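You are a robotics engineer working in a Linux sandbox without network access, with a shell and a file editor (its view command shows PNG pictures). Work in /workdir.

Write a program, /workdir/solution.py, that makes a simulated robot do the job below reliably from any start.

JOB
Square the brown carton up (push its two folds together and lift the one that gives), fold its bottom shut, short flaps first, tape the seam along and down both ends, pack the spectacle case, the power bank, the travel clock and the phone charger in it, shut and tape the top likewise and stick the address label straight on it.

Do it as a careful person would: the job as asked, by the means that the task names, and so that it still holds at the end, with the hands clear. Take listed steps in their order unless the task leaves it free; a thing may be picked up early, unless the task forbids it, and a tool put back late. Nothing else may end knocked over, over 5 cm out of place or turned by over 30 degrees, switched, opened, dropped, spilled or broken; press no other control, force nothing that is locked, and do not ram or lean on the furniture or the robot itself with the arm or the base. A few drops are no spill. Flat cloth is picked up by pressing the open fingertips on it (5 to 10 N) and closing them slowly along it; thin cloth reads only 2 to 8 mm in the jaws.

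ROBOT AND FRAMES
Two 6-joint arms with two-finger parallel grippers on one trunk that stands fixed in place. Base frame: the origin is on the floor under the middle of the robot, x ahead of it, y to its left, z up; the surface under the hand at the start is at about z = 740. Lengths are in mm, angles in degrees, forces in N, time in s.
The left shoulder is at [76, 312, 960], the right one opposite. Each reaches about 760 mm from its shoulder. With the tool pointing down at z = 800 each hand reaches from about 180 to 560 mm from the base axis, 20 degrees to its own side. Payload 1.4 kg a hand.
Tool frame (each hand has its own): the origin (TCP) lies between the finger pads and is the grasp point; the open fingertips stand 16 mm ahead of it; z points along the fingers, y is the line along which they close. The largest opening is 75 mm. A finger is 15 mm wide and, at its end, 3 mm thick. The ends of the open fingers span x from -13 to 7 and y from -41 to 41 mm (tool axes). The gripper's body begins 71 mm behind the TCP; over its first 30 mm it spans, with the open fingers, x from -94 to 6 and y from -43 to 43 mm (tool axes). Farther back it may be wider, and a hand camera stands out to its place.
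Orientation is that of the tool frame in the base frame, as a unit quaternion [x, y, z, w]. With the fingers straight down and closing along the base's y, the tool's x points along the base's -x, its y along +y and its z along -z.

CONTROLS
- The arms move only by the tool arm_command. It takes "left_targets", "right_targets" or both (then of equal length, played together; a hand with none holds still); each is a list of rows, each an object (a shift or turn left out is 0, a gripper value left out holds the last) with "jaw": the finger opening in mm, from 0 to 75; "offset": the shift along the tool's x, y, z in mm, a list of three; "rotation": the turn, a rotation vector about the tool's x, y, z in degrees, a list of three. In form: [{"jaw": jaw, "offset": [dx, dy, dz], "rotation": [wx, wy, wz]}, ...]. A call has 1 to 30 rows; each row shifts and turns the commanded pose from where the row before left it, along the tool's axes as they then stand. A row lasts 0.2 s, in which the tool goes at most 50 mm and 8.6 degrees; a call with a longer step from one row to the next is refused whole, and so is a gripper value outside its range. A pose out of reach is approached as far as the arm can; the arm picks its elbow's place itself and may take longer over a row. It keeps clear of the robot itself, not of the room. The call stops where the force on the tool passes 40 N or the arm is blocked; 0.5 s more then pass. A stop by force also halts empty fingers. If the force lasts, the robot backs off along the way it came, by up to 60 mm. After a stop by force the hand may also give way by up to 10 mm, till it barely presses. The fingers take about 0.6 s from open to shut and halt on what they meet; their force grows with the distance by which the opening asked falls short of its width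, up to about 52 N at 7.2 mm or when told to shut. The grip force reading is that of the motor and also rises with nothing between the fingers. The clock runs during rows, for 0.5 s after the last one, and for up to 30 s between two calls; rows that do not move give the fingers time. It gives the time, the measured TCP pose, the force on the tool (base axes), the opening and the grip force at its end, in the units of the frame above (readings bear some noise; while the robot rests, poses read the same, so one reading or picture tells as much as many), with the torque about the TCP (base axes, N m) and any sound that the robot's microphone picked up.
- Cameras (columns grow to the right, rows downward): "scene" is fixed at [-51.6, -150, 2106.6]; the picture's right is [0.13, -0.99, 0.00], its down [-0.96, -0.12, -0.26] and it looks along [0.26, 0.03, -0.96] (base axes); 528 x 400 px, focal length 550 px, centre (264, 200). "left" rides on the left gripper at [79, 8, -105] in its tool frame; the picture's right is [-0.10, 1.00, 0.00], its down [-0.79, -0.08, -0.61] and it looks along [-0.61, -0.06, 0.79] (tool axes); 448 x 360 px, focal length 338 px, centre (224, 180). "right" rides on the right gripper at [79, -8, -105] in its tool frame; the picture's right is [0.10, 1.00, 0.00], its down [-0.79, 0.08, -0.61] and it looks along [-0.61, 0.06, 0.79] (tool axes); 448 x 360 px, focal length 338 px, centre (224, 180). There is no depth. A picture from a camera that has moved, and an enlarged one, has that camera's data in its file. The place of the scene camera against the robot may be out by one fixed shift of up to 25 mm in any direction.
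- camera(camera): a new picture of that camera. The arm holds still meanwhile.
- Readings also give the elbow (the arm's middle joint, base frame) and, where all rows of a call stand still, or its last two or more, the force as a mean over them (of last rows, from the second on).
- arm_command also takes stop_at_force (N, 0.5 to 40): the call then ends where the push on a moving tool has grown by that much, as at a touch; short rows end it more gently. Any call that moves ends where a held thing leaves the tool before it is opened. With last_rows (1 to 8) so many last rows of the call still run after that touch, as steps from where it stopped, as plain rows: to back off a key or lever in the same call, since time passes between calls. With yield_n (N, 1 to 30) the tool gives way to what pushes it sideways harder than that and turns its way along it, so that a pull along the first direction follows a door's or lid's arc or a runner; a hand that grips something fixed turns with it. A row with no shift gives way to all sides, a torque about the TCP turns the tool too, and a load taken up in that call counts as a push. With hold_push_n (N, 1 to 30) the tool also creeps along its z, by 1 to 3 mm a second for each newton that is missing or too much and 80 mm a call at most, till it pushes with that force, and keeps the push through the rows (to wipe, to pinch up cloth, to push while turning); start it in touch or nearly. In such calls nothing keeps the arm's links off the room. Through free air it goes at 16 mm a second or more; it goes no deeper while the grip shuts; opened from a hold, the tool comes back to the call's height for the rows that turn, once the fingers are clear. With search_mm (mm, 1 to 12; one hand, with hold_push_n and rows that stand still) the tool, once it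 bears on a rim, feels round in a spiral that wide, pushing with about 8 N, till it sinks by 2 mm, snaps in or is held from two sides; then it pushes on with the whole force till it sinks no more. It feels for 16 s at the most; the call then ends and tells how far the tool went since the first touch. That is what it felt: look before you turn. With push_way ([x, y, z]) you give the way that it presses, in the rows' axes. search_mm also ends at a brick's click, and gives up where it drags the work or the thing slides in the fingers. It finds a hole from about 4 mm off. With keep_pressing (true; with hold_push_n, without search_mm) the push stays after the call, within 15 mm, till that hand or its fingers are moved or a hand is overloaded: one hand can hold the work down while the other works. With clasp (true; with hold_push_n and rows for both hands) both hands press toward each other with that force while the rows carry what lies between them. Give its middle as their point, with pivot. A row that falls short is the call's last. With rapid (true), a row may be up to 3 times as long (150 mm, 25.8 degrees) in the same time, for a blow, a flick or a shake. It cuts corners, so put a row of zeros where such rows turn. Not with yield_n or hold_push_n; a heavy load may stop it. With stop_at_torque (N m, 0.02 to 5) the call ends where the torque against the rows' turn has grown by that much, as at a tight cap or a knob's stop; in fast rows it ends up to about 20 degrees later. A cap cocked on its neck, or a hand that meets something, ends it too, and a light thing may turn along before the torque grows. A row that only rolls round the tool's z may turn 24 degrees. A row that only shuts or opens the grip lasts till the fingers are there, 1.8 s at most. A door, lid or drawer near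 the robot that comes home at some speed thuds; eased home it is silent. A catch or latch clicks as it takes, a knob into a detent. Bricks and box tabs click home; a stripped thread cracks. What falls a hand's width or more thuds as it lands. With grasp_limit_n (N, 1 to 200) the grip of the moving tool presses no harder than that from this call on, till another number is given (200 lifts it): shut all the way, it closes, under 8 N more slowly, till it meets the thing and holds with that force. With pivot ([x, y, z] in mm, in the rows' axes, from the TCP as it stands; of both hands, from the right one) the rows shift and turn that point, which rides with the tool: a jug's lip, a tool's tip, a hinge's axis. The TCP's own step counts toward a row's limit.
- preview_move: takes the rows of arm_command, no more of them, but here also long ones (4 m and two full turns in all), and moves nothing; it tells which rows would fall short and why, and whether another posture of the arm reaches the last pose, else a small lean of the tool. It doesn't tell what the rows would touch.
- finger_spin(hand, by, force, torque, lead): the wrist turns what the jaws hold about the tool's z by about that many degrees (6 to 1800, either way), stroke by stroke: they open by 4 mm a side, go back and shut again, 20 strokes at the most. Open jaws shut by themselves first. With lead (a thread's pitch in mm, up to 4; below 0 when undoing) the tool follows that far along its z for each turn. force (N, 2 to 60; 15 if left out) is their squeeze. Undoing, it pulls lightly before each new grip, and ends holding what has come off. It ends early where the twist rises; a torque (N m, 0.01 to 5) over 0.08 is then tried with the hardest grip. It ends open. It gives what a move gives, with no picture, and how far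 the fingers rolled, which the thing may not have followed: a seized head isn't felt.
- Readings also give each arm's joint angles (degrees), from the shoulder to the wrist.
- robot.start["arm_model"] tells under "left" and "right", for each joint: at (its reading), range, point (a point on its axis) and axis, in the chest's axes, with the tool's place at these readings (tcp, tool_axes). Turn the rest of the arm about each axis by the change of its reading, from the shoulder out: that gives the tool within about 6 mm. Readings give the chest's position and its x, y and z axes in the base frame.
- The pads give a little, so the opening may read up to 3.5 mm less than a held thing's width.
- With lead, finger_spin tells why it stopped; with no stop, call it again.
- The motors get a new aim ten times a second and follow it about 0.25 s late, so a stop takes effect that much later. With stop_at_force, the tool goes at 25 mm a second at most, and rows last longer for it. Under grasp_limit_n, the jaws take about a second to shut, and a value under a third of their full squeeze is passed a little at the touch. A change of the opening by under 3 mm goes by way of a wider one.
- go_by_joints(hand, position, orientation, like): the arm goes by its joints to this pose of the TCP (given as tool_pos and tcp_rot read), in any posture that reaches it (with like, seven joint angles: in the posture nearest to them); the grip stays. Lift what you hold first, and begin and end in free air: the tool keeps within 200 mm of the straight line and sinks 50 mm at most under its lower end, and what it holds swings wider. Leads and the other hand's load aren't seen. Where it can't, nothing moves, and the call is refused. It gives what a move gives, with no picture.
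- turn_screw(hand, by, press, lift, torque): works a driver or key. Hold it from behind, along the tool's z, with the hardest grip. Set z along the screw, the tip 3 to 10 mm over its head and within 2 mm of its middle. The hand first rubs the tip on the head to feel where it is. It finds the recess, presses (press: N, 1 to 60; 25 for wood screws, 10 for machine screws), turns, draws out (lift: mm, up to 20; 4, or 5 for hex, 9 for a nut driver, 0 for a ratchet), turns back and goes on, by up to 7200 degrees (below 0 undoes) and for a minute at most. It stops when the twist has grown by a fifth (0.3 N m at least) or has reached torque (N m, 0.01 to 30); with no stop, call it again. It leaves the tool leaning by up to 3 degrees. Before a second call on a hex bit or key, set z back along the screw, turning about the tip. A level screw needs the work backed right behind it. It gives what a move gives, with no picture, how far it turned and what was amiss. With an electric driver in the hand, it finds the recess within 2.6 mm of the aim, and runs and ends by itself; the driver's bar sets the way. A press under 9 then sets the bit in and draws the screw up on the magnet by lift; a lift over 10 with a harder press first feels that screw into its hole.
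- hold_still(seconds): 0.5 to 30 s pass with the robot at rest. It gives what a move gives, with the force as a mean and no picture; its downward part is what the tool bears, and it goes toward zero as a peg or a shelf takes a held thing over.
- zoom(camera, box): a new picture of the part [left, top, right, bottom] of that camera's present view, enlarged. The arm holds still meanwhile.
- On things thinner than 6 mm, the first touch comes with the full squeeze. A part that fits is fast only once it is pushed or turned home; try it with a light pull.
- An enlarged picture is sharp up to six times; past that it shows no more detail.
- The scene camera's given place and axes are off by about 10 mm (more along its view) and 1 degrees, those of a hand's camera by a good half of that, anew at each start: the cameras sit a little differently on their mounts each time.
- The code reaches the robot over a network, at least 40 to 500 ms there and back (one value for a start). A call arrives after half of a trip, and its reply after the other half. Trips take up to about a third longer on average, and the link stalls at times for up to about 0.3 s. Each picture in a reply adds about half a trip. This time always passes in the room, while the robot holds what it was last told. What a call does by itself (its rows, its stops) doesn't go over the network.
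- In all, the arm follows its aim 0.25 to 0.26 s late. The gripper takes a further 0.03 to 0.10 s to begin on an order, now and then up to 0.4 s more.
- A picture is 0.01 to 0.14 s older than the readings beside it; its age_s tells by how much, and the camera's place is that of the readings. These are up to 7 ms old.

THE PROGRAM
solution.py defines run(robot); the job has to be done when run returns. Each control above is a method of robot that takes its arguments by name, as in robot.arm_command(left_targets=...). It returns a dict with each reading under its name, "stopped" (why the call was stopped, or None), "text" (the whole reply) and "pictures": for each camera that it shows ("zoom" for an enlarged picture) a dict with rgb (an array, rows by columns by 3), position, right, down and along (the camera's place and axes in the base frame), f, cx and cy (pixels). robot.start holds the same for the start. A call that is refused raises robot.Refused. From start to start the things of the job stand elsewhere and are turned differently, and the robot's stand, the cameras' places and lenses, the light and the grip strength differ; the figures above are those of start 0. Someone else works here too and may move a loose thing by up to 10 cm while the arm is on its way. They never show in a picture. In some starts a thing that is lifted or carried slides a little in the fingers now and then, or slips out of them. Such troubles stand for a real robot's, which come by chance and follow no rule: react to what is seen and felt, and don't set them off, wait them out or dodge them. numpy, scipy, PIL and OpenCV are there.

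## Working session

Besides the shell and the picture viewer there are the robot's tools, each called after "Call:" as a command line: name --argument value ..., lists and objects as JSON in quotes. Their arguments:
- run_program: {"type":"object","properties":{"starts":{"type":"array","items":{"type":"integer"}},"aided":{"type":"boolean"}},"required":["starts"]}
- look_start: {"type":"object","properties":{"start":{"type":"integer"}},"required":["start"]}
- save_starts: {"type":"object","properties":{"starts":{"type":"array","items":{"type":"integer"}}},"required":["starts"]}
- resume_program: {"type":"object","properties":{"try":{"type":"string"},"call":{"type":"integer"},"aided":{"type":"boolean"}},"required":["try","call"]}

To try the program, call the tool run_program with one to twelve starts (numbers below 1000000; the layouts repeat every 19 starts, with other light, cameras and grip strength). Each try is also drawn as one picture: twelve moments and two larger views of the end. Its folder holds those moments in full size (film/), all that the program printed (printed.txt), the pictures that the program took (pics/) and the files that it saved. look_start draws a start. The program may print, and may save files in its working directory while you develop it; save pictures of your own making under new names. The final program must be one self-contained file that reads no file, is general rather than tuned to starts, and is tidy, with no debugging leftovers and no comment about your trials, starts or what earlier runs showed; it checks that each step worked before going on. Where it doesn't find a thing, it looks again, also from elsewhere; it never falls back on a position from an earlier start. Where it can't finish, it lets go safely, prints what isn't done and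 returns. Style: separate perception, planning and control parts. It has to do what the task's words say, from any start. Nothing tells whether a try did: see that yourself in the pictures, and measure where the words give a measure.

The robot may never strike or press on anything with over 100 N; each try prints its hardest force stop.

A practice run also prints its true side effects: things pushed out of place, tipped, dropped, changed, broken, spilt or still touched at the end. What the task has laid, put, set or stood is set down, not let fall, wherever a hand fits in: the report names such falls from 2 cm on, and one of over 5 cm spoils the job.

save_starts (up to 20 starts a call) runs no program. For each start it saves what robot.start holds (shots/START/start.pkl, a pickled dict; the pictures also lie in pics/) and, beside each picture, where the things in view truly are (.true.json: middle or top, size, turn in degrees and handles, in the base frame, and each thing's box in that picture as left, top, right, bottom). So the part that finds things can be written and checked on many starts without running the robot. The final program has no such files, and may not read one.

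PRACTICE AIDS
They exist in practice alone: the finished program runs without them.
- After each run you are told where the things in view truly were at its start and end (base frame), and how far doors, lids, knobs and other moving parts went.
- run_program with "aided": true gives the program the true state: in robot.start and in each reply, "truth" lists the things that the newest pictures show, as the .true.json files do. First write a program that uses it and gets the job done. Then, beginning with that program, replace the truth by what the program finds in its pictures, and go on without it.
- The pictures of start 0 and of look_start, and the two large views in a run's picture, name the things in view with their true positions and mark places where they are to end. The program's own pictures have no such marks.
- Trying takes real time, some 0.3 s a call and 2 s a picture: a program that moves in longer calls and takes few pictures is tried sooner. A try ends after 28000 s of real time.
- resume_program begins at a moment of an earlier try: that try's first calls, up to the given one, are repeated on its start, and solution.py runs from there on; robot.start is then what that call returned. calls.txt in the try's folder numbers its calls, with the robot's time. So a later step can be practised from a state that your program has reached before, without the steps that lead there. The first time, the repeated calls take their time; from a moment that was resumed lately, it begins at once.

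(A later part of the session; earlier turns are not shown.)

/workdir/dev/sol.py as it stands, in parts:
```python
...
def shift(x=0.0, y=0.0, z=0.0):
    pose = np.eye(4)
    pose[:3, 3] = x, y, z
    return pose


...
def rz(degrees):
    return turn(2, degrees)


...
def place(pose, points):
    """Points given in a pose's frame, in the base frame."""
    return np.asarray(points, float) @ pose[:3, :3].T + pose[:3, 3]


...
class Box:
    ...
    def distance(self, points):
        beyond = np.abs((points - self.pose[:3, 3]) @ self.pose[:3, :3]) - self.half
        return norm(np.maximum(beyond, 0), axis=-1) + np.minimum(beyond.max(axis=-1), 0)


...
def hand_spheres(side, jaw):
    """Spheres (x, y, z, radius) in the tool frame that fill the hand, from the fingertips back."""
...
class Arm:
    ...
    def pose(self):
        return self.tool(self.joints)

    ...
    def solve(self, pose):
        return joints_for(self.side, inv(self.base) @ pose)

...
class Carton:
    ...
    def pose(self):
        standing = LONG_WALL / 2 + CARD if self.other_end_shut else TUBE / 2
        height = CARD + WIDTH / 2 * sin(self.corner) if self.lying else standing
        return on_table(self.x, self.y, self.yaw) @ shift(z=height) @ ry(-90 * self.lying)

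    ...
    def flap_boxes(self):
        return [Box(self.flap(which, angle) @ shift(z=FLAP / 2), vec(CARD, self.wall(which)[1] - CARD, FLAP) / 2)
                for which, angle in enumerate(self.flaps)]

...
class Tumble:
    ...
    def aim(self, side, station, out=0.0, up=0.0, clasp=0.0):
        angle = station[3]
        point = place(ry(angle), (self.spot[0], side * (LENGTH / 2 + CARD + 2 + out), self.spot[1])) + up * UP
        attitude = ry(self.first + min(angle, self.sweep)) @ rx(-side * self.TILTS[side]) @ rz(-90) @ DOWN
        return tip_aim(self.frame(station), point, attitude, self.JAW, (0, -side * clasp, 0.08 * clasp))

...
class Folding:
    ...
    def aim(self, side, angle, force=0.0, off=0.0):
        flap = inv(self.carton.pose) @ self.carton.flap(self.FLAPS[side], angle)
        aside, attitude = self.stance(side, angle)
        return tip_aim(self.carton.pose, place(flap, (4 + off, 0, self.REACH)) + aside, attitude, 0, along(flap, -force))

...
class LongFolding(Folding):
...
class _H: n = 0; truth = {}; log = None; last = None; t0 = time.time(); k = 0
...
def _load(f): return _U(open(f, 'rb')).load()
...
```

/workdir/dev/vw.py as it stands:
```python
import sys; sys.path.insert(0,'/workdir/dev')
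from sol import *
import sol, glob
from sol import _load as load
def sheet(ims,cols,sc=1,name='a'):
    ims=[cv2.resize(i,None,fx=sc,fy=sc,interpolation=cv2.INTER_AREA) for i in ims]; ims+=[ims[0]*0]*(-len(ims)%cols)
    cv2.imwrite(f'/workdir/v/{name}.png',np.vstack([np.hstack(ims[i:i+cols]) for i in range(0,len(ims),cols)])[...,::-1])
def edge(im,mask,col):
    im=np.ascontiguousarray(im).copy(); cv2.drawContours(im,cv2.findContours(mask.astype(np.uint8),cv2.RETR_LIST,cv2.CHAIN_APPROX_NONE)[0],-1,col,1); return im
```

View /workdir/runs/066_start9/film.png

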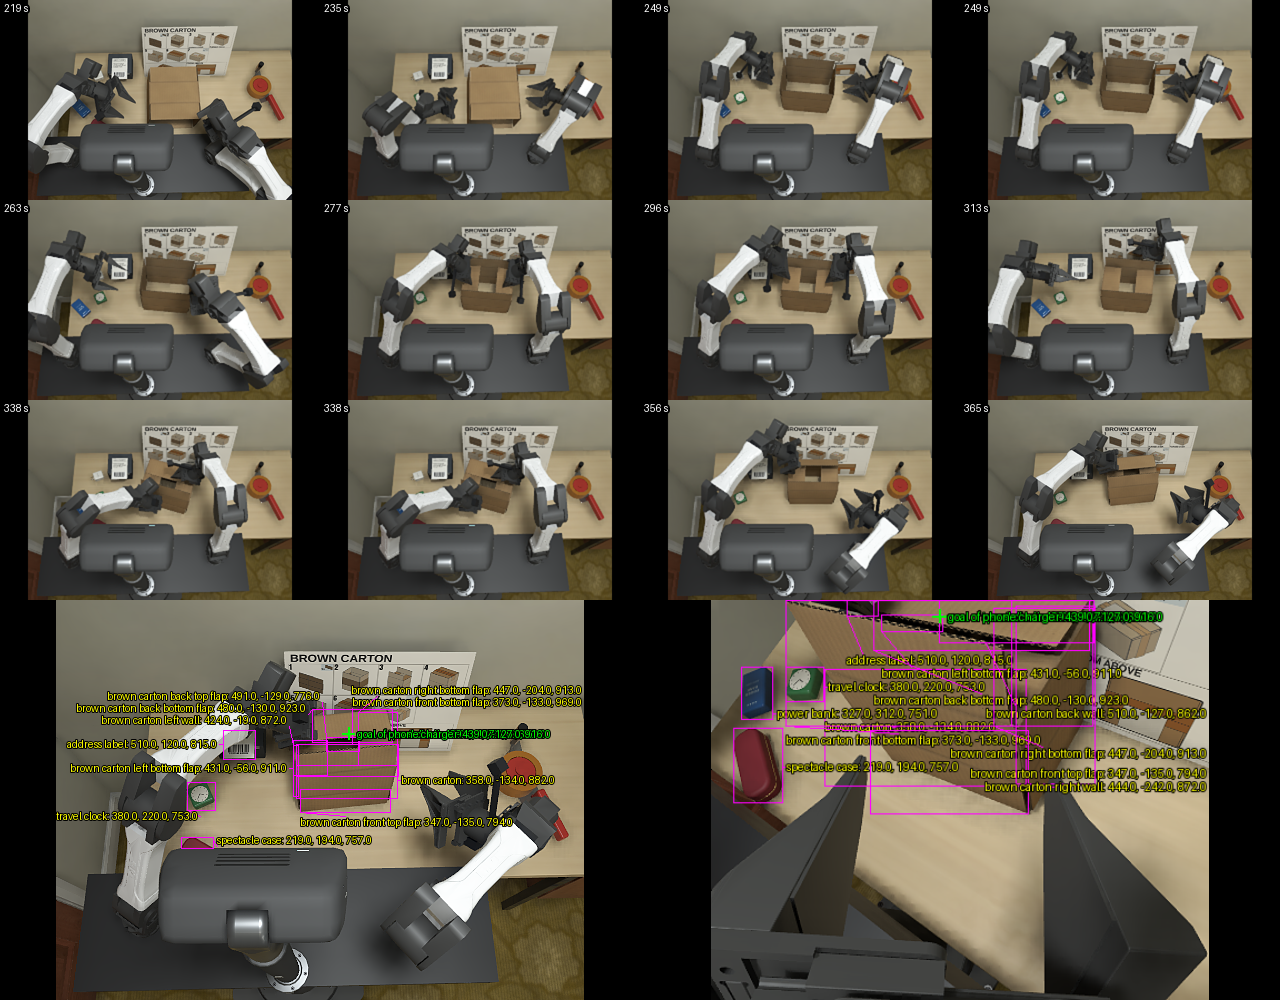

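```bash
cd /workdir && ls runs/066_start9/film && sed -n '/^15[0-9] /p' runs/066_start9/log.txt | cut -c1-150
```

```text
00_219s.png
01_235s.png
02_249s.png
03_249s.png
04_263s.png
05_277s.png
06_296s.png
07_313s.png
08_338s.png
09_338s.png
10_356s.png
11_365s.png
150 hol  bw:91 carton 309,-101,866 y-96 t90 lbf:90 lw:89 rbf:98 rw:89 
151 arm l[310,90,1140] w0 r[237,-245,1135] w0 bw:91 carton 309,-101,866 y-96 t90 lbf:90 lw:89 rbf:98 rw:89 
152 arm r[486,-138,1011] w0 bw:91 carton 309,-101,866 y-96 t90 lbf:90 lw:89 rbf:98 rw:89 
153 arm l[275,-72,1002] w0 bw:91 carton 309,-101,866 y-96 t90 lbf:90 lw:89 rbf:98 rw:89 
154 arm l[287,-72,971] w0 r[480,-136,994] w0 bw:91 carton 309,-101,867 y-96 t90 lbf:90 lw:89 rbf:98 rw:89 
155 arm l[303,-74,975] w0 r[465,-132,994] w0 bbf:3 bw:91 carton 303,-98,866 y-97 t90 lbf:90 lw:89 rbf:98 rw:89 
156 arm l[316,-72,975] w0 r[449,-132,991] w0 bbf:12 bw:88 carton 309,-95,866 y-103 t90 fbf:6 lbf:90 lw:92 rbf:98 rw:92 
157 arm l[331,-74,972] w0 r[434,-130,983] w0 bbf:28 bw:88 carton 314,-94,866 y-104 t90 fbf:18 lbf:90 lw:92 rbf:98 rw:92 
158 arm l[334,-70,945] w0 r[416,-132,958] w0 bbf:66 btf:4 bw:88 carton 325,-95,866 y-108 t90 fbf:11 lbf:90 lw:92 rbf:98 rw:92 
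159 arm l[334,-63,911] w0 r[406,-133,941] w0 bbf:84 btf:4 bw:88 carton 327,-95,866 y-108 t90 fbf:7 lbf:90 lw:92 rbf:98 rw:92 
--
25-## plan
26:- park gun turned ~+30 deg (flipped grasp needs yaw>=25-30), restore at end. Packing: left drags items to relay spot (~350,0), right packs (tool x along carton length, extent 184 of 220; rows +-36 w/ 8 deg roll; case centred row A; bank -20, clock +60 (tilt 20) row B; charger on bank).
```

```bash
cd /workdir && cat src/30_things.py src/20_robot.py
```

```text
# ======================================================================================================
# MODELS OF THE THINGS
# ======================================================================================================

def rounded_block(length, width, low, high, radius, bevel=0.0, centre=(0, 0)):
    """The corners of a block with rounded upright edges and a bevelled top and bottom."""
    angles = np.arange(0, 360, 22.5) + 11.25
    rim = np.column_stack([cos(angles), sin(angles)])
    core = np.sign(rim) * (vec(length, width) / 2 - radius) + centre
    layers = {(low, bevel), (low + bevel, 0), (high - bevel, 0), (high, bevel)}
    return np.vstack([np.column_stack([core + (radius - inset) * 1.01 * rim, np.full(len(rim), z)])
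                      for z, inset in layers])


class Thing:
    """A rigid thing on the table. Its frame is on the table top, with x along its length."""

    WEIGHT, MASS_CENTRE = 1.0, (0, 0, 0)

    def __init__(self, name, colours, parts, symmetry=180):
        self.name, self.colours, self.parts, self.symmetry = name, colours, parts, symmetry
        self.pose = None
        self.low, self.high = np.vstack(parts).min(axis=0), np.vstack(parts).max(axis=0)
        self.size = self.high - self.low
        self.width, self.jaw = self.size[1], OPEN       # where it is gripped, and the opening for that

    def spheres(self):
        radius = self.size[2] / 2
        x, y = self.size[:2] / 2 - radius
        return np.array([(a, b, radius, radius) for a in np.linspace(-x, x, int(x / 15) + 2) for b in (-y, y)])

    def load(self, grip):
        spheres = self.spheres()
        return Load(np.column_stack([place(inv(grip), spheres[:, :3]), spheres[:, 3]]), self.WEIGHT,
                    tuple(place(inv(grip), self.MASS_CENTRE)))

    def solids(self, pose=None):
        return [place(self.pose if pose is None else pose, part) for part in self.parts]

    def boxes(self, pose=None):
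        return [Box((self.pose if pose is None else pose) @ shift(*(part.min(axis=0) + part.max(axis=0)) / 2),
                    np.ptp(part, axis=0) / 2) for part in self.parts]


def on_table(x, y, yaw=0.0):
    return shift(x, y, TABLE) @ rz(yaw)


def goods():
    """The things to pack, in the order in which they go in."""
    return [Thing('spectacle case', ('wine',), [rounded_block(135, 52, 0, 34, 18, 7)]),
            Thing('power bank', ('blue',), [rounded_block(92, 52, 0, 23, 6, 2)]),
            Thing('travel clock', ('green',), [rounded_block(54, 54, 0, 26, 8, 2)], 90),
            Thing('phone charger', ('white', 'grey'), [rounded_block(48, 42, 0, 28, 5, 2)])]


class Feeder(Thing):
    """The label feeder, known by the white label that lies on it. Its frame is under the middle of the label."""

    LABEL = vec(114, 76, 75)    # the label's length and width, and its height over the table

    def __init__(self):
        length, width, height = self.LABEL
        super().__init__('address label', ('white', 'grey'), [rounded_block(length, width, height - 0.5, height, 2)])

    def boxes(self, pose=None):
        pose = self.pose if pose is None else pose
        return [Box(pose @ shift(26, 0, 37), vec(60, 60, 38)), *super().boxes(pose)]


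class Gun(Thing):
    """The tape gun, which lies on its side. Its frame is under the roller, with x from the handle to the roller."""

    MIDDLE = 29.0       # the height of its middle plane as it lies
    ROLLER_RADIUS = 12.0
    JAW = 56.0
    ROLL = (-106, 60)
    WEIGHT, MASS_CENTRE = 3.7, (-125, 48, MIDDLE)
    SPHERES = vec(0, 0, MIDDLE, 0) + ([(0, 0, z, 13) for z in (-15, 0, 15)] + [(-35, 15, 0, 26), (-160, 65, -20, 15)]
                                      + [(-106 + 27 * cos(a), 60 + 27 * sin(a), 0, 32) for a in range(0, 360, 60)]
                                      + [(x, 30, 0, 17) for x in range(-170, -296, -22)])

    def __init__(self):
        hub = rounded_block(74, 74, 55, 56, 37, centre=self.ROLL)
        handle = place(shift(-230, 29.5) @ rz(2.2), rounded_block(130, 24, 13, 45, 5, 4))
        super().__init__('tape gun', ('red',), [hub, handle], 360)
        self.width, self.jaw = 24.0, self.JAW

    def spheres(self):
        return self.SPHERES

    def boxes(self, pose=None):
        pose = self.pose if pose is None else pose
        roll = [Box(pose @ shift(*self.ROLL, 28) @ rz(angle), vec(52, 22, 28)) for angle in range(0, 180, 45)]
        return roll + [Box(pose @ shift(-25, 10, 28), vec(38, 23, 28)), super().boxes(pose)[1]]


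LENGTH, WIDTH, CARD = 220.0, 150.0, 3.4         # inside the carton, and the thickness of its card
LONG_WALL, SHORT_WALL, FLAP, TUBE = 101.0, 93.0, 75.0, 252.0
NEAR, FAR, LEFT, RIGHT = range(4)


@dataclass
class Carton:
    """The carton. Its frame is in the middle of its walls, with y along it and z towards the end being worked on."""
    x: float
    y: float
    yaw: float = 0.0
    corner: float = 2.0             # the angle between its walls, 90 when square
    flaps: tuple = (0, 0, 0, 0)     # how far the near, far, left and right flap of that end are folded in
    lying: bool = True              # that end is towards the robot; else it is up
    other_end_shut: bool = False
    name = 'carton'

    @property
    def pose(self):
        standing = LONG_WALL / 2 + CARD if self.other_end_shut else TUBE / 2
        height = CARD + WIDTH / 2 * sin(self.corner) if self.lying else standing
        return on_table(self.x, self.y, self.yaw) @ shift(z=height) @ ry(-90 * self.lying)

    @property
    def top(self):
        """The frame in the middle of the shut end's outer face."""
        return self.pose @ shift(z=LONG_WALL / 2 + CARD / 2)

    def wall(self, which):
        """A wall's frame, with x pointing out and z as the carton's, and the wall's length and height."""
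        across = vec(sin(self.corner), -cos(self.corner), 0) * WIDTH / 2
        if which in (NEAR, FAR):
            return self.pose @ rz(180 * (which == NEAR)) @ shift(*across) @ shift(CARD / 2), LENGTH, LONG_WALL
        end = rz(180 * (which == RIGHT)) @ shift(y=LENGTH / 2) @ rz(self.corner) @ shift(CARD / 2)
        return self.pose @ end, WIDTH, SHORT_WALL

    def flap(self, which, angle):
        """A flap's frame in the middle of its hinge, with z along the flap and x out of its outer face."""
        wall, _, height = self.wall(which)
        return wall @ shift(z=height / 2) @ ry(-angle)

    def wall_boxes(self):
        """The walls, with the flaps of the other end while these stand open."""
        below = CARD if self.other_end_shut else FLAP
        return [Box(wall @ shift(z=-below / 2), vec(CARD, length + CARD, height + below) / 2)
                for wall, length, height in map(self.wall, range(4))]

    def flap_boxes(self):
        return [Box(self.flap(which, angle) @ shift(z=FLAP / 2), vec(CARD, self.wall(which)[1] - CARD, FLAP) / 2)
                for which, angle in enumerate(self.flaps)]

    def boxes(self):
        return self.wall_boxes() + self.flap_boxes()

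    def solids(self):
        flaps = [box.corners() for box in self.flap_boxes()]
        body = [box.corners() for box in self.wall_boxes()]
        return [np.vstack(body + flaps)] if np.ptp(self.flaps) < 8 else [np.vstack(body)] + flaps


# ======================================================================================================
# MODEL OF THE ROBOT
# ======================================================================================================

TABLE = 740.0
DOWN = ry(180)                          # tool straight down, closing along the base's y
TIP = vec(2, 0, 16)                     # the end of the shut fingers, in the tool frame
OPEN = 75.0
FLANGE = ry(90) @ shift(44, 0, 166.3)   # from the last joint to the tool
UPPER_ARM, FOREARM, FOREARM_RISE, WRIST_LINK = 264.0, 245.0, 60.0, 74.0
JOINT_RANGE = np.array([[-148, -88, 24, -88, 2, -118], [173, 118, 175, 88, 178, 118]], float)
STIFFNESS = np.radians([80, 80, 80, 10, 10, 10])        # N m for each degree that a joint lags its command
FRICTION = vec(0.3, 0.83, 0.48, 0.35, 0.42, 0.42)       # degrees of lag before a joint moves
FLEX = vec(0.06, 0.06, 0.06, 0.33, 0.2, 0.2)            # degrees for each N m, unseen by the motors
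PLAY = vec(0.15, 0.25, 0.12, 0.1, 0.13, 0)              # degrees, taken up on the side of the load
LINK_WEIGHTS = ((1, (0, 0, 132), 12.2), (2, (122, 0, 30), 8.3), (3, (37, 0, 0), 4.5),
                (4, (0, 0, 0), 3.4), (5, (85, 0, 0), 7.4))
DECK = Box(shift(-40, 0, 819), vec(200, 455, 36))
ROBOT_BODY = [DECK, Box(shift(0, 0, 1130), vec(70, 70, 280)), Box(shift(10, 0, 1450), vec(100, 150, 110)),
              *[Box(shift(60, y, 905), vec(55, 55, 55)) for y in (300, -300)]]


def link_frames(side, joints):
    """The frames of the six joints and of the tool; side is 1 for the left arm and -1 for the right."""
    q = np.moveaxis(np.asarray(joints, float), -1, 0)
    frames = [shift(60, 300 * side, 960) @ rz(-side * q[0])]
    for step in (shift(20) @ ry(q[1]), shift(z=UPPER_ARM) @ ry(q[2] - 90),
                 shift(FOREARM, 0, FOREARM_RISE) @ ry(q[3]), shift(WRIST_LINK) @ rz(side * (q[4] - 90)),
                 rx(-side * q[5]), FLANGE):
        frames.append(frames[-1] @ step)
    return frames


def joints_for(side, tool):
    """Inverse kinematics. A pose beyond reach comes out with the elbow past its range."""
    hand = shift(-60, -300 * side, -960) @ tool @ inv(FLANGE)
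    azimuth = atan2(hand[..., 1, 3], hand[..., 0, 3])
    hand = rz(-azimuth) @ hand
    swing = np.degrees(np.arcsin(np.clip(hand[..., 1, 0], -1, 1)))
    pitch = wrap(atan2(-hand[..., 2, 0], hand[..., 0, 0]) - 60) + 60
    rolled = rz(-swing) @ ry(-pitch) @ hand
    out = hand[..., 0, 3] - 20 - WRIST_LINK * cos(pitch)
    up = hand[..., 2, 3] + WRIST_LINK * sin(pitch)
    lower = np.hypot(FOREARM, FOREARM_RISE)
    stretch = (out ** 2 + up ** 2 - UPPER_ARM ** 2 - lower ** 2) / (2 * UPPER_ARM * lower)
    bend = np.degrees(np.arccos(np.clip(stretch, -1, 1))) - 60 * np.maximum(stretch - 1, 0)
    shoulder = atan2(out, up) - atan2(lower * sin(bend), UPPER_ARM + lower * cos(bend))
    elbow = bend + atan2(FOREARM_RISE, FOREARM)
    return np.stack([-side * azimuth, shoulder, elbow, pitch - shoulder - elbow + 90, 90 + side * swing,
                     -side * atan2(rolled[..., 2, 1], rolled[..., 1, 1])], axis=-1)


def levers(side, frames, point):
    """The torque on each joint for a unit force at a point along each base axis (6 x 3, in m)."""
    axes = [sign * frame[..., :3, column] for frame, column, sign
            in zip(frames, (2, 1, 1, 1, 2, 0), (-side, 1, 1, 1, side, -side))]
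    arms = [point - frame[..., :3, 3] for frame in frames[:6]]
    return np.cross(np.stack(axes, axis=-2), np.stack(arms, axis=-2)) / 1000


def gravity_torques(side, joints):
    frames = link_frames(side, joints)
    return sum(-weight * levers(side, frames, frames[link][..., :3, :] @ vec(*centre, 1))[..., 2]
               * (np.arange(6) <= link) for link, centre, weight in LINK_WEIGHTS)


def sag(side, joints, effort=0.0):
    """How far the links lie from the motors' readings, under their weight and the motors' further effort."""
    torques = gravity_torques(side, joints) - effort
    return FLEX * torques + PLAY * np.tanh(torques / 0.05)


def hand_spheres(side, jaw):
    """Spheres (x, y, z, radius) in the tool frame that fill the hand, from the fingertips back."""
    fingers = [(x, sign * (jaw / 2 + out), z, radius) for x, z, out, radius
               in ((2, 11, 1, 5), (-3, -2, 1, 9), (-6, -18, 2, 13), (-25, -28, 3, 13), (-8, -42, 5, 16),
                   (-38, -45, 5, 18), (-70, -52, 4, 18)) for sign in (-1, 1)]
    body = [(x, y, -69, 17) for x in (-78, -44, -10) for y in (-27, 0, 27)]
    wrist = [(-44, 0, -100, 31), (-44, 0, -130, 31), (-44, 0, -166, 38)]
    camera = [(0, 0, -115, 15), (35, 0, -115, 15), (79, 8 * side, -112, 26)]
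    return np.array(fingers + body + wrist + camera, float)


UPPER_ARM_SPHERES = np.array([(0, 0, z, 40) for z in np.linspace(UPPER_ARM, 0, 7)])
FOREARM_SPHERES = np.array([(x, -11, FOREARM_RISE + 9, radius) for x, radius
                            in zip(np.linspace(24, FOREARM, 7), (57, 48, 40, 35, 35, 40, 48))])
WRIST_SPHERES = np.array([(40, 0, 55, 33), (WRIST_LINK, 0, 62, 39)], float)


@dataclass
class Load:
    """What a hand carries, in the tool frame."""
    spheres: np.ndarray = field(default_factory=lambda: np.zeros((0, 4)))
    weight: float = 0.0
    centre: tuple = (0, 0, 0)


@dataclass
class Aim:
    """Where a tool is to be, with which opening, and the force that its point `at` is to exert."""
    pose: np.ndarray
    jaw: float = None
    force: tuple = (0, 0, 0)
    at: tuple = tuple(TIP)

    def moved(self, by):
        return replace(self, pose=shift(*by) @ self.pose)

    def pressing(self, force):
        return replace(self, force=force)

    def towards(self, other, share):
        force = (1 - share) * vec(*self.force) + share * vec(*other.force)
        return replace(other, pose=blend(self.pose, other.pose, share, other.at), force=force)


class Arm:
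    """One arm: its calibration and its present state. Joint angles are the true ones unless called `read`."""

    def __init__(self, name, side):
        self.name, self.side = name, side
        self.offsets = np.zeros(6)      # true joint angles less their readings
        self.base = np.eye(4)           # true place of the arm against its drawing
        self.mount = np.eye(4)          # the hand camera in the tool frame, as the robot gives it
        self.mount_error = np.eye(4)    # the true camera against that
        self.table_tint = np.zeros(3)   # the colour in which that camera sees the table
        self.load = Load()
        self.read = np.zeros(6)
        self.command = np.zeros(6)      # the joint angles last asked of the motors
        self.effort = np.zeros(6)       # torques asked for beyond the arm's own weight
        self.width = OPEN

    @property
    def joints(self):
        return self.read + self.offsets + sag(self.side, self.read, self.effort)

    @property
    def pose(self):
        return self.tool(self.joints)

    @property
    def camera(self):
        return self.mount @ self.mount_error

    def mount_in(self, picture):
        """The camera's mount by a picture's data, which also makes up for the rounding of the joint readings."""
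        return inv(link_frames(self.side, self.read)[-1]) @ facing(picture['position'], picture['along'], picture['right'])

    @property
    def tip(self):
        return place(self.pose, TIP)

    def tool(self, joints):
        return self.base @ link_frames(self.side, joints)[-1]

    def solve(self, pose):
        return joints_for(self.side, inv(self.base) @ pose)

    def margin(self, joints):
        """Degrees left to the nearest joint limit."""
        read = joints - self.offsets
        return np.minimum(read - JOINT_RANGE[0], JOINT_RANGE[1] - read).min(axis=-1)

    def levers(self, joints, point):
        frames = link_frames(self.side, joints)
        return levers(self.side, frames, (frames[-1] @ vec(*point, 1))[..., :3])

    def effort_for(self, joints, force, at):
        """The torques that bear the load and exert a force at a point of the tool."""
        pushing = np.einsum('...ij,...j->...i', self.levers(joints, at), np.asarray(force, float))
        return pushing + self.levers(joints, self.load.centre)[..., 2] * self.load.weight

    def commands_for(self, joints, effort):
        """What to ask of the soft joints for them to stand at these angles and exert these torques."""
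        return joints - self.offsets - sag(self.side, joints, effort) + effort / STIFFNESS

    def spheres(self, joints, jaw=None, as_read=False):
        """Centres and radii of the spheres that fill the hand, its load, the wrist, forearm and upper arm."""
        frames = link_frames(self.side, joints)
        hand = np.vstack([hand_spheres(self.side, self.width if jaw is None else jaw), self.load.spheres])
        parts = ((frames[6], hand), (frames[3], WRIST_SPHERES), (frames[2], FOREARM_SPHERES),
                 (frames[1], UPPER_ARM_SPHERES))
        centres = [own[:, :3] @ np.swapaxes(frame[..., :3, :3], -1, -2) + frame[..., None, :3, 3]
                   for frame, own in parts]
        return (np.concatenate(centres, axis=-2) + (0 if as_read else self.base[:3, 3]),
                np.concatenate([own[:, 3] for _, own in parts]))
```

```bash
cd /workdir && cat dev/dryrun.py dev/ed.py dev/exp.sh; cat src/10_geometry.py | sed -n 1,163p
```

```text
# dryrun.py [-v] layouts : kinematic run with perfect perception
import sys; sys.path.insert(0,'/workdir/dev')
from vw import *
V='-v' in sys.argv
def truth(st):
    T={}
    for f in glob.glob(f'/workdir/shots/{st}/pics/*.true.json')+glob.glob(f'/workdir/shots/{st}/*.true.json'):
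        d=json.load(open(f))
        for t in (d if isinstance(d,list) else d['things']): T[t['name']]=t
    return T
class R:
    Refused=KeyError
def dry(st):
    T=truth(st); r=R(); r.start=pickle.load(open(f'/workdir/shots/{st}/start.pkl','rb')); job=Job(r); d=job.driver; P=job.planner; out=[]; cur=['']
    def note(*a): out.append(f'{cur[0]}:'+' '.join(map(sol._f,a)))
    def dbg(*a):
        if len(a)>2 and isinstance(a[-2],dict) and (V or a[-1]>4): note(*a)
        if a[0]=='shift plan' and (V or a[2].min()>4): note(*a)
    sol.dbg=dbg; sol.keep=lambda *a:0
    worst={}
    def play(tracks,rest=0):
        for aims in zip(*tracks.values()):
            for h,a in zip(tracks,aims):
                h.command=h.command_for(a); h.read=h.goal-sag(h.side,h.goal,h.effort)
                if a.jaw is not None: h.width=h.jaw=a.jaw
            for h in tracks:
                o=P.other(h); q=h.goal+h.effort/STIFFNESS
                for k,v in (('lim',min(h.margin(q),h.margin(h.goal))),('arm',min(P.arm_gap(h,q,None,o.goal+o.effort/STIFFNESS),P.arm_gap(h,h.goal))),('body',P.room_gap(h,q,None,set(P.obstacles)-{'robot'}))):
                    if v<0: worst[cur[0],h.name[0],k]=min(worst.get((cur[0],h.name[0],k),0),v)
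    d.play=play; d.get_in_step=lambda h:0; d.wait=lambda s:0; d.view=lambda h:None; d.settle=lambda *a,**k:0
    def grip(h,o): h.width=o or want[0]; h.aim=replace(h.aim,jaw=None); want[0]=0; return h.width
    d.grip=grip; want=[0]
    def spot(th,*a,**k): want[0]=(th.width-1.5)*(th is not job.feeder); job.note(th); return True
    job.spot=spot
    sol.find_carton=lambda e,*a,**k:(e,1)
    if 'patch_dry' in globals(): patch_dry(job)
    c=T['brown carton inside']; yaw=c['yaw']+90; F=on_table(*c['top'][:2],yaw)@shift(45,0); job.note(Carton(*place(F,(0,-75,0))[:2],yaw))
    for th in job.items+[job.feeder]:
        t=T.get(th.name) or dict(centre=(230,330),yaw=0); th.pose=on_table(*t['centre'][:2],t['yaw']+90); job.note(th)
    t=T.get('red tape gun'); job.gun.pose=(on_table(*t['centre'][:2],t['yaw']) if t else F@shift(38,-398)@rz(5))@shift(141.5,-51); job.note(job.gun); job.gun_home=job.gun.pose
    l=T['carton leaflet']['centre']; job.leaflet=Box(facing((l[0]-18,l[1],883),(-cos(21),0,sin(21)),(0,0,1)),vec(168,235,2))
    job.table=TableTop.__new__(TableTop); job.table.outline=np.array([[(x,y)] for x,y in ((l[0]-400,l[1]-540),(l[0],l[1]-540),(l[0],l[1]+580),(l[0]-400,l[1]+580))],np.float32)
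    P.obstacles['leaflet']=[job.leaflet]; P.obstacles['unseen back']=[Box(shift(job.leaflet.pose[0,3]+210,0,1000),vec(100,1500,900))]
    job.lay_out(); t0=time.process_time()
    for k,(name,step) in list(enumerate(job.steps()))[2:int(os.environ.get('STOP',99))]:
        if str(k) in os.environ.get('SKIP','').split(','):
            if k in (8,18): job.note(replace(job.carton,flaps=(90,)*4))
            continue
        cur[0]=k
        try: step()
        except Setback as e:
            note('FAIL',e,[f.name for f in traceback.extract_tb(e.__traceback__)][1:],traceback.extract_tb(e.__traceback__)[1].lineno); break
    print(f'== {st} flat {F[0,3]:.0f},{F[1,3]:.0f}/{yaw:.0f} st {job.station[0]:.0f} cpu {time.process_time()-t0:.0f}',' '.join(f'{a}{b}-{c}{v:.0f}' for (a,b,c),v in worst.items()))
    for o in out: print('   ',o[:230])
if os.path.exists('/workdir/dev/drypatch.py'): exec(open('/workdir/dev/drypatch.py').read())
for st in [a for a in sys.argv[1:] if a[0]!='-']: dry(int(st))
import glob,sys
def rep(old,new,n=1):
    hits=[(f,open(f).read()) for f in sorted(glob.glob('/workdir/src/*.py'))]; hits=[(f,s) for f,s in hits if old in s]
    c=sum(s.count(old) for f,s in hits)
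    if c==0 or (n and c!=n): print('!!! %d hits for: %s'%(c,old[:70])); return
    for f,s in hits: open(f,'w').write(s.replace(old,new))
def fn(name,new):
    """replace a whole def/class (found by its first words) by new text"""
    import re
    for f in sorted(glob.glob('/workdir/src/*.py')):
        L=open(f).read().split('\n')
        for i,l in enumerate(L):
            if re.match(r'\s*(def|class) '+re.escape(name)+r'\b',l):
                ind=len(l)-len(l.lstrip()); j=i+1
                while j<len(L) and (not L[j].strip() or len(L[j])-len(L[j].lstrip())>ind): j+=1
                while not L[j-1].strip(): j-=1
                open(f,'w').write('\n'.join(L[:i]+(new.strip('\n').split('\n') if new else [])+L[j+(0 if new else 1+(ind==0)):])); return
    print('!!! no',name)
#!/bin/bash
# exp.sh "cfg" < patch : one-off development build with a patch
cd /workdir; ./build.sh "$1"; cat >> solution.py
"""Squares up a flat carton, shuts and tapes its bottom, packs it, shuts and tapes its top and labels it.

The parts, in order: geometry, models of the robot and the things, perception, planning, control, the job.
Lengths are in mm, angles in degrees, forces in N. A pose is a 4 x 4 matrix in the base frame.
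"""
from dataclasses import dataclass, field, replace
from itertools import combinations, product

import cv2
import numpy as np
from numpy.linalg import inv, norm
from scipy.sparse.csgraph import dijkstra
from scipy.spatial.distance import cdist
from scipy.spatial.transform import Rotation


class Setback(Exception):
    """A step did not work out."""


# ======================================================================================================
# GEOMETRY
# ======================================================================================================

def vec(*values):
    return np.array(values, float)


def unit(v):
    return np.asarray(v, float) / np.maximum(norm(v, axis=-1, keepdims=True), 1e-9)


def shift(x=0.0, y=0.0, z=0.0):
    pose = np.eye(4)
    pose[:3, 3] = x, y, z
    return pose


def turn(axis, degrees):
    """Rotation about a coordinate axis; an array of angles gives an array of poses."""
    angle = np.radians(degrees)
    i, j = (axis + 1) % 3, (axis + 2) % 3
    pose = np.zeros(np.shape(angle) + (4, 4))
    pose[..., axis, axis] = pose[..., 3, 3] = 1
    pose[..., i, i] = pose[..., j, j] = np.cos(angle)
    pose[..., j, i] = np.sin(angle)
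    pose[..., i, j] = -np.sin(angle)
    return pose


def rx(degrees):
    return turn(0, degrees)


def ry(degrees):
    return turn(1, degrees)


def rz(degrees):
    return turn(2, degrees)


def sin(degrees):
    return np.sin(np.radians(degrees))


def cos(degrees):
    return np.cos(np.radians(degrees))


def atan2(y, x):
    return np.degrees(np.arctan2(y, x))


def wrap(degrees, period=360):
    return (degrees + period / 2) % period - period / 2


def spin(rotation_vector):
    pose = np.eye(4)
    pose[:3, :3] = Rotation.from_rotvec(rotation_vector, degrees=True).as_matrix()
    return pose


def spin_of(pose):
    return Rotation.from_matrix(pose[:3, :3]).as_rotvec(degrees=True)


def heading(pose):
    return atan2(pose[1, 0], pose[0, 0])


def place(pose, points):
    """Points given in a pose's frame, in the base frame."""
    return np.asarray(points, float) @ pose[:3, :3].T + pose[:3, 3]


def along(pose, x=0.0, y=0.0, z=0.0):
    """A vector given in a pose's axes, in the base axes."""
    return pose[:3, :3] @ vec(x, y, z)


def apart(a, b):
    """Distance and angle between two poses."""
    return norm(a[:3, 3] - b[:3, 3]), norm(spin_of(inv(a) @ b))


def blend(a, b, share, pivot=(0, 0, 0)):
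    """The pose part of the way from a to b, with the pivot going straight."""
    pose = a @ spin(share * spin_of(inv(a) @ b))
    pose[:3, 3] += (1 - share) * place(a, pivot) + share * place(b, pivot) - place(pose, pivot)
    return pose


def facing(origin, z, x):
    """Poses at origin with their z along z and their x as near to x as can be."""
    z = unit(z)
    y = unit(np.cross(z, x))
    pose = np.zeros(z.shape[:-1] + (4, 4))
    pose[..., :3, :] = np.stack([np.cross(y, z), y, z, np.broadcast_to(origin, z.shape)], axis=-1)
    pose[..., 3, 3] = 1
    return pose


def descend(cost, start, spread, trials, rng, enough=-np.inf):
    """Searches for a low cost by random steps that grow smaller; returns the values and their cost."""
    best, least = start, cost(start)
    for step in np.geomspace(1, 0.06, trials):
        if least < enough:
            break
        trial = best + step * spread * rng.normal(size=len(start))
        best, least = min((best, least), (trial, cost(trial)), key=lambda pair: pair[1])
    return best, least


def robust_fit(residuals, start, spread, scales):
    """Gauss-Newton steps that heed outliers less and less. `residuals` gives the errors and their weights."""
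    values = start
    for scale in scales:
        errors, weights = residuals(values)
        slopes = np.column_stack([residuals(values + step)[0] - errors for step in 1e-3 * np.eye(len(start))]) / 1e-3
        weights = weights / (1 + (errors / scale) ** 2 / 2) ** 2 / max(scale / 2, 1) ** 2
        values = values - np.linalg.solve(slopes.T * weights @ slopes + np.diag(spread ** -2),
                                          slopes.T @ (weights * errors) + (values - start) / spread ** 2)
    return values


CUBE = np.array(list(product((-1, 1), repeat=3)), float)


@dataclass
class Box:
    pose: np.ndarray
    half: np.ndarray

    def corners(self):
        return place(self.pose, CUBE * self.half)

    def distance(self, points):
        beyond = np.abs((points - self.pose[:3, 3]) @ self.pose[:3, :3]) - self.half
        return norm(np.maximum(beyond, 0), axis=-1) + np.minimum(beyond.max(axis=-1), 0)
```

```bash
cd /workdir && cat dev/vw.py | head -20; cat > dev/st.py <<'EOF'
import sys; sys.path.insert(0,'/workdir/dev')
from vw import *
def state(run,k):
    job,first,n,truth=sol._load(f'/workdir/runs/{run}/state_{k}.pkl'); sol._H.truth=truth; sol._H.log=sys.stdout; return job
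EOF
cat > /tmp/a.py <<'EOF'
from st import *
job=state('066_start9',7); P=job.planner; c=job.carton
ch=dict(y=2.1,apart=7.7,left_tilt=41.7,right_tilt=27.8,left_lean=-25.3,right_lean=-11.6)
w=LongFolding(c,**ch)
for h in job.hands:
    for st in w.STAGES:
        a=w.aim(h.side,*st); sp=hand_spheres(h.side,0); cc=replace(c,flaps=(max(st[0]-8,0),)*2+(90,90))
        d=cc.flap_boxes()[w.FLAPS[h.side]].distance(place(a.pose,sp[:,:3]))-sp[:,3]
        print(h.name,st,h.solve(a.pose),d[4:].min().round(),d[4:].argmin()+4, h.solve(a.pose@shift(2)@rz(180)@shift(-2)))
EOF
PYTHONPATH=dev python3 /tmp/a.py; grep -l -i 'long' dev/*.py | head -20; ls -t dev | head -60 | tr '\n' ' '
```

```text
import sys; sys.path.insert(0,'/workdir/dev')
from sol import *
import sol, glob
from sol import _load as load
def sheet(ims,cols,sc=1,name='a'):
    ims=[cv2.resize(i,None,fx=sc,fy=sc,interpolation=cv2.INTER_AREA) for i in ims]; ims+=[ims[0]*0]*(-len(ims)%cols)
    cv2.imwrite(f'/workdir/v/{name}.png',np.vstack([np.hstack(ims[i:i+cols]) for i in range(0,len(ims),cols)])[...,::-1])
def edge(im,mask,col):
    im=np.ascontiguousarray(im).copy(); cv2.drawContours(im,cv2.findContours(mask.astype(np.uint8),cv2.RETR_LIST,cv2.CHAIN_APPROX_NONE)[0],-1,col,1); return im
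dev/cal.py
dev/gun.py
dev/lab.py
dev/sol.py
st.py sol.py vc.py tint.py dryrun.py prev2.py prev.py harness.py acc3.py acc2.py acc.py exp.sh cal6.py vw.py lg.sh ed.py cal5.py cal4.py cal3.py cal2.py cal.py t.py __pycache__ geo.py gun.py dry.py lab.py pic.py kin.py show.sh mont.py k0.py Traceback (most recent call last):
  File "/tmp/a.py", line 1, in <module>
    from st import *
  File "/workdir/dev/st.py", line 2, in <module>
    from vw import *
  File "/workdir/dev/vw.py", line 2, in <module>
    from sol import *
  File "/workdir/dev/sol.py", line 10, in <module>
    import cv2
ModuleNotFoundError: No module named 'cv2'
```

```bash
cd /workdir && echo $PYTHONPATH; cat > dev/py <<'EOF'
#!/bin/bash
# py < script : runs a script with the development helpers
cd /workdir; (echo "import sys; sys.path.insert(0,'/workdir/dev'); from st import *"; cat) > /tmp/_s$$.py; python3 /tmp/_s$$.py "$@"
EOF
chmod +x dev/py; tail -n +2 /tmp/a.py | dev/py; ls runs/03[0-2]*/ | head -30
```

```text
left (-20, 0) [ 59.7   4.9 113.4  14.7  82.4 -42.4] 19.0 5 [ 48.1   2.4 129.2   3.1  74.  129.4]
left (0, 0) [ 57.3   7.  109.9  16.3  80.7 -44.1] 3.0 5 [ 45.9   4.8 125.3   5.   72.5 127.8]
left (10, 3) [ 56.1   8.3 108.4  16.6  79.8 -44.9] -3.0 5 [ 44.9   6.3 123.5   5.5  71.7 127. ]
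left (30, 6) [ 53.9  11.1 106.2  16.3  78.2 -46.4] 3.0 5 [ 42.9   9.8 120.7   5.3  70.4 125.6]
left (50, 7) [ 52.2  13.9 105.3  14.7  77.  -47.6] 9.0 5 [ 41.4  13.4 118.9   3.8  69.3 124.4]
left (70, 7) [ 51.1  16.4 105.7  12.   76.2 -48.4] 12.0 5 [ 40.5  16.9 118.4   1.2  68.7 123.7]
left (90, 8) [ 50.6  18.4 107.4   8.3  75.8 -48.8] 10.0 4 [ 40.1  19.9 119.1  -2.5  68.4 123.3]
left (100, 12) [ 50.6  19.2 108.6   6.3  75.8 -48.8] 8.0 4 [ 40.1  21.1 120.   -4.6  68.4 123.4]
right (-20, 0) [  8.3  18.9  95.3  47.6  65.8 105. ] -7.0 12 [ 20.1  21.2  83.   53.   70.  -63.1]
right (0, 0) [  9.   14.9  99.6  47.   66.  105.7] -12.0 12 [ 21.3  17.4  87.2  52.3  70.4 -61.9]
right (10, 3) [  9.1  15.   98.8  50.4  65.3 106.1] -12.0 13 [ 21.3  18.   85.7  55.6  69.2 -61.3]
right (30, 6) [  9.3  15.9  98.2  55.7  63.9 106.6] -13.0 12 [ 21.3  19.6  83.8  60.9  66.6 -60.5]
right (50, 7) [  9.6  15.4 101.2  55.8  63.2 107.1] -8.0 12 [ 21.6  19.2  86.7  60.8  65.3 -59.7]
right (70, 7) [ 10.1  14.1 106.6  51.6  63.2 107.7] -2.0 12 [ 22.4  17.3  92.9  56.3  65.5 -58.9]
right (90, 8) [ 10.3  14.5 110.5  47.2  63.2 107.9] 3.0 12 [ 22.8  16.9  97.5  51.8  65.6 -58.5]
right (100, 12) [ 10.3  15.3 111.8  45.1  63.2 107.9] 3.0 13 [ 22.7  17.4  99.1  49.8  65.6 -58.5]
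runs/030_start9/:
calls.txt
film
film.png
hist.pkl
log.txt
pics
printed.txt
solution.py

runs/031_start9/:
calls.txt
film
film.png
hist.pkl
log.txt
pics
printed.txt
solution.py

runs/032_start9/:
calls.txt
film
film.png
hist.pkl
log.txt
pics
printed.txt
solution.py
```

```bash
cd /workdir && for r in 030 031 032; do echo "== $r"; awk '/^def run/,0' runs/${r}_start9/solution.py | head -32 | cut -c1-210; done; tail -32 runs/031_start9/log.txt | cut -c1-200
```

```text
== 030
def run(L):
    RR={'left':ry(-25)@rx(-42)@rz(-90)@DOWN,'right':rx(32)@rz(-90)@DOWN}
    H={'left':A(341,-150,916),'right':A(493,-165,916)}
    def at(h,a,r=52,F=0):
        s=SIDE[h]; u=A(s,0,0); R=RR[h] if s>0 else ry(np.interp(a,[0,40],[-15,0]))@RR[h]
        a=np.radians(a); n=-u*np.cos(a)+[0,0,np.sin(a)]
        return lean(h,H[h]+r*(u*np.sin(a)+[0,0,np.cos(a)])+5*n-R@[2,0,17],R,-n*F)+(0,)
    L.jm('left',at('left',-20)[0]+[0,150,20],RR['left']); L.jm('right',at('right',-20)[0]+[-60,-130,0],at('right',-20)[1]); L.mv('right',d=[60,0,0])
    for a,F in((-20,0),(0,0),(10,4),(30,7),(50,7),(70,7),(90,8),(100,12),(100,12),(70,0),(40,0),(10,0)):
        L.go(**{h:at(h,a,F=F) for h in SIDE},step=8,wait=15*(a==100)); print(L.n,a,L.st('left'),L.st('right'),L.ang())
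    L.go(**{h:(L.cmd[h][0]+[0,150*SIDE[h],0],L.cmd[h][1]) for h in SIDE}); L.cam('scene'); print(L.n,L.ang())
== 031
def run(L):
    RL=rx(-42)@rz(-90)@DOWN; RR=rx(32)@rz(-90)@DOWN
    def l(x,z,F=(0,0,0),y=-35,**k):
        L.go(left=lean('left',A(x-21,y,z)-RL@[2,0,17],RL,F)+(36,),step=8,**k); print(L.n,L.st('left'),L.ang())
    def r(x,z,F=(0,0,0),y=-150,**k):
        L.go(right=lean('right',A(x,y,z)-RR@[2,0,17],RR,F),step=8,**k); print(L.n,L.st('right'),L.ang())
    L.mv('left',d=[-30,0,0]); l(335,968); l(358,968)
    L.mv('right',A(480,-300,990),RR); r(475,965); r(455,948); r(445,925,(0,0,-8)); r(445,920,(0,0,-18))
    l(375,966,(5,0,-2)); l(392,955,(4,0,-5)); l(405,935,(1,0,-7)); l(410,921,(0,0,-7)); l(444,921,(3,0,-7)); l(444,920,(0,0,-16),wait=10)
    r(445,921); L.mv('right',d=[0,-150,60]); L.cam('scene'); L.cam('left'); print(L.n,L.st('left'),L.ang())
    g=Gun(15,-195,-8); o=A(363,-634,769)+rz(9)@[141.5,-51,0]; p,R=g.tool(o,rz(9))
    L.gj('right',p+[0,0,130],R)
    L.mv('right',p+[0,0,40],jaw=60); L.mv('right',p+[0,4,0],step=6,wait=2); L.jaw('right',0); L.mv('right',d=[0,0,250],step=20); print(L.n,L.st('right'))
== 032
def run(L):
    RL=rx(-42)@rz(-90)@DOWN; RR=rx(32)@rz(-90)@DOWN
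    def l(x,z,F=(0,0,0),y=-25,**k):
        L.go(left=lean('left',A(x-21,y,z)-RL@[2,0,17],RL,F)+(36,),step=8,**k); print(L.n,L.st('left'),L.ang())
    l(462,921,(3,0,-6)); l(460,920,(0,0,-18),wait=10)
    L.mv('right',A(460,-170,945),RR); L.mv('right',d=[-30,-150,30]); L.cam('scene'); print(L.n,L.st('left'),L.ang())
    W=A(*L.truth['right wall']['centre']); psi=L.truth['brown carton']['yaw']+90
    g=Gun(15,-195,-8); o=A(363,-634,769)+rz(9)@[141.5,-51,0]; p,R=g.tool(o,rz(9))
    L.gj('right',p+[0,0,130],R)
    L.mv('right',p+[0,0,40],jaw=60); L.mv('right',p+[0,4,0],step=6,wait=2); L.jaw('right',0); L.mv('right',d=[0,0,250],step=20); print(L.n,L.st('right'))
    g=Gun(15,-195,-4)
    def at(y,z,phi,F=(0,0,0)): return g.cmd(A(W[0],W[1],0)+rz(psi)@[0,y-2,z],g.work(psi,phi),rz(psi)@F)
    def go(*a,**k):
        L.go(right=at(*a),step=6,turn=3,**k); print(L.n,L.st('right'),g.of(*L.pose('right'))[0],L.ang(),L.extra())
    L.jm('right',*at(-150,880,-10)); go(-30,872,-10); go(-12,872,-10); go(-12,872,-10,(0,5,0),wait=3); L.cam('left')
    go(-12,895,-10,(0,4,0));go(-12,918,-10,(0,3,0));go(-8,927,0,(0,2,-2));go(5,930,10,(0,2,-5)); L.cam('left')
    go(40,930,10,(0,2,-5));go(80,930,10,(0,2,-5)); L.cam('left'); go(80,950,10); go(70,980,10);L.cam('left'); L.zoomat(W+[0,50,50],150)
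139 l p316,9,982 e7,-1,1 r0,0,0 F4,-2,1 w0 bbf:52.5 bw:89.5 fbf:16.5 ftf:-1.2 lbf:88.5 lw:90.5 rbf:91 rw:90.5 C346,-93,866 y-89 t90 
140 l p316,-23,983 e2,2,1 r0,-1,-1 F-6,3,-3 w36 bbf:52.5 bw:89.5 fbf:16.5 ftf:-1.2 lbf:88.5 lw:90.5 rbf:91 rw:90.5 C346,-93,866 y-89 t90 
141 l p339,-23,983 e2,2,1 r0,0,0 F-7,3,-3 w36 bbf:52.5 bw:89.5 fbf:16.5 ftf:-1.2 lbf:88.5 lw:90.5 rbf:91 rw:90.5 C346,-93,866 y-89 t90 
142 r p480,-307,990 e0,-7,0 r0,-4,0 F-12,3,-4 w0 bbf:52.5 bw:89.5 fbf:16.5 ftf:-1.2 lbf:88.5 lw:90.5 rbf:91 rw:90.5 C346,-93,866 y-89 t90 right hand out of reach, approached as far as the arm can: row
143 r p477,-169,970 e2,-8,-8 r0,-2,0 F6,-1,1 w0 bbf:52.5 btf:1.8 bw:89.5 fbf:16.5 lbf:88.5 lw:90.5 rbf:91 rw:90.5 C346,-93,866 y-89 t90 
144 r p462,-169,957 e7,-8,-4 r0,-4,0 F8,-1,2 w0 bbf:53.3 bw:89.5 fbf:16.5 lbf:88.5 lw:90.5 rbf:91 rw:90.5 C340,-93,866 y-92 t90 
145 r p455,-170,930 e18,4,24 r5,-7,0 F4,0,9 w0 bbf:90.3 bw:89.5 fbf:16.5 lbf:90 lw:90.5 rbf:91 rw:90.5 C340,-93,866 y-92 t90 
146 r p454,-171,928 e33,22,63 r13,-12,-1 F2,-2,18 w0 bbf:90.3 bw:89.5 fbf:16.5 lbf:90 lw:90.5 rbf:91 rw:90.5 C340,-93,866 y-92 t90 
147 l p364,-21,979 e-19,-1,0 r0,4,-2 F-3,1,1 w36 bbf:90.3 btf:6.9 bw:89.2 fbf:26.6 lbf:90 lw:90.8 rbf:91 rw:90.8 C352,-90,867 y-93 t90 
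148 l p376,-22,972 e-13,-9,20 r-3,1,-2 F-7,2,6 w36 bbf:90.3 btf:7.7 bw:89.2 fbf:39.9 lbf:90 lw:90.8 rbf:90.9 rw:90.8 C354,-90,866 y-93 t90 
149 l p380,-23,953 e2,-16,35 r-5,-2,-2 F-3,-1,10 w36 bbf:90.3 btf:7.8 bw:89.2 fbf:60 lbf:90 lw:90.8 rbf:90.9 rw:90.8 C354,-90,866 y-93 t90 
150 l p383,-24,937 e8,-18,34 r-5,-4,-2 F-1,0,9 w36 bbf:90.3 bw:89.2 fbf:81.8 lbf:90 lw:90.8 rbf:90.9 rw:90.8 C354,-90,866 y-93 t90 
151 l p412,-24,932 e-18,-17,26 r-5,3,-3 F-9,2,6 w36 bbf:90.4 bw:89.2 fbf:90.4 lbf:90.6 lw:90.8 rbf:90.9 rw:90.8 C359,-90,866 y-93 t90 
152 l p411,-23,929 e23,-41,67 r-13,-7,-3 F-2,-2,16 w36 bbf:90.4 bw:89.2 fbf:90.4 lbf:91.4 lw:90.8 rbf:91.7 rw:90.8 C359,-90,866 y-93 t90 
153 r p467,-168,938 e22,-7,4 r1,-8,-1 F4,-1,1 w0 bbf:81.4 bw:89.2 fbf:90.4 lbf:91.5 lw:90.8 rbf:92.1 rw:90.8 C359,-90,866 y-93 t90 
154 r p443,-315,993 e-2,-4,-2 r0,-4,-1 F-8,4,-3 w0 bbf:53.3 btf:11.1 bw:89.2 fbf:90.4 ftf:-4.3 lbf:91.5 lw:90.8 rbf:92.2 rw:90.8 C358,-90,866 y-93 t90 
157 gj r p314,-666,898 e1,-3,7 r-1,-1,0 F1,-3,2 w0 
158 r p314,-666,810 e0,-4,8 r-1,-1,0 F-1,-2,2 w60 bbf:53.3 bw:89.2 fbf:90.4 ftf:-4.4 lbf:91.5 lw:90.8 rbf:92.2 rw:90.8 C358,-90,866 y-93 t90 
159 r p314,-662,768 e0,-4,8 r-1,-1,0 F-1,-1,2 w60 bbf:53.3 bw:89.2 fbf:90.4 ftf:-4.4 lbf:91.5 lw:90.8 rbf:92.2 rw:90.8 C358,-90,866 y-93 t90 
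160 jaw r p314,-664,768 e1,-6,7 r-1,-1,0 F-2,1,2 w22 53.8 bbf:53.3 bw:89.2 fbf:90.4 ftf:-4.4 lbf:91.5 lw:90.8 rbf:92.2 rw:90.8 C358,-90,866 y-93 t90 
161 r p308,-659,994 e-6,-1,-17 r1,3,0 F-2,6,-8 w22 bbf:53.3 bw:89.2 fbf:90.4 ftf:-4.4 lbf:91.5 lw:90.8 rbf:92.2 rw:90.8 C359,-90,866 y-93 t90 
```

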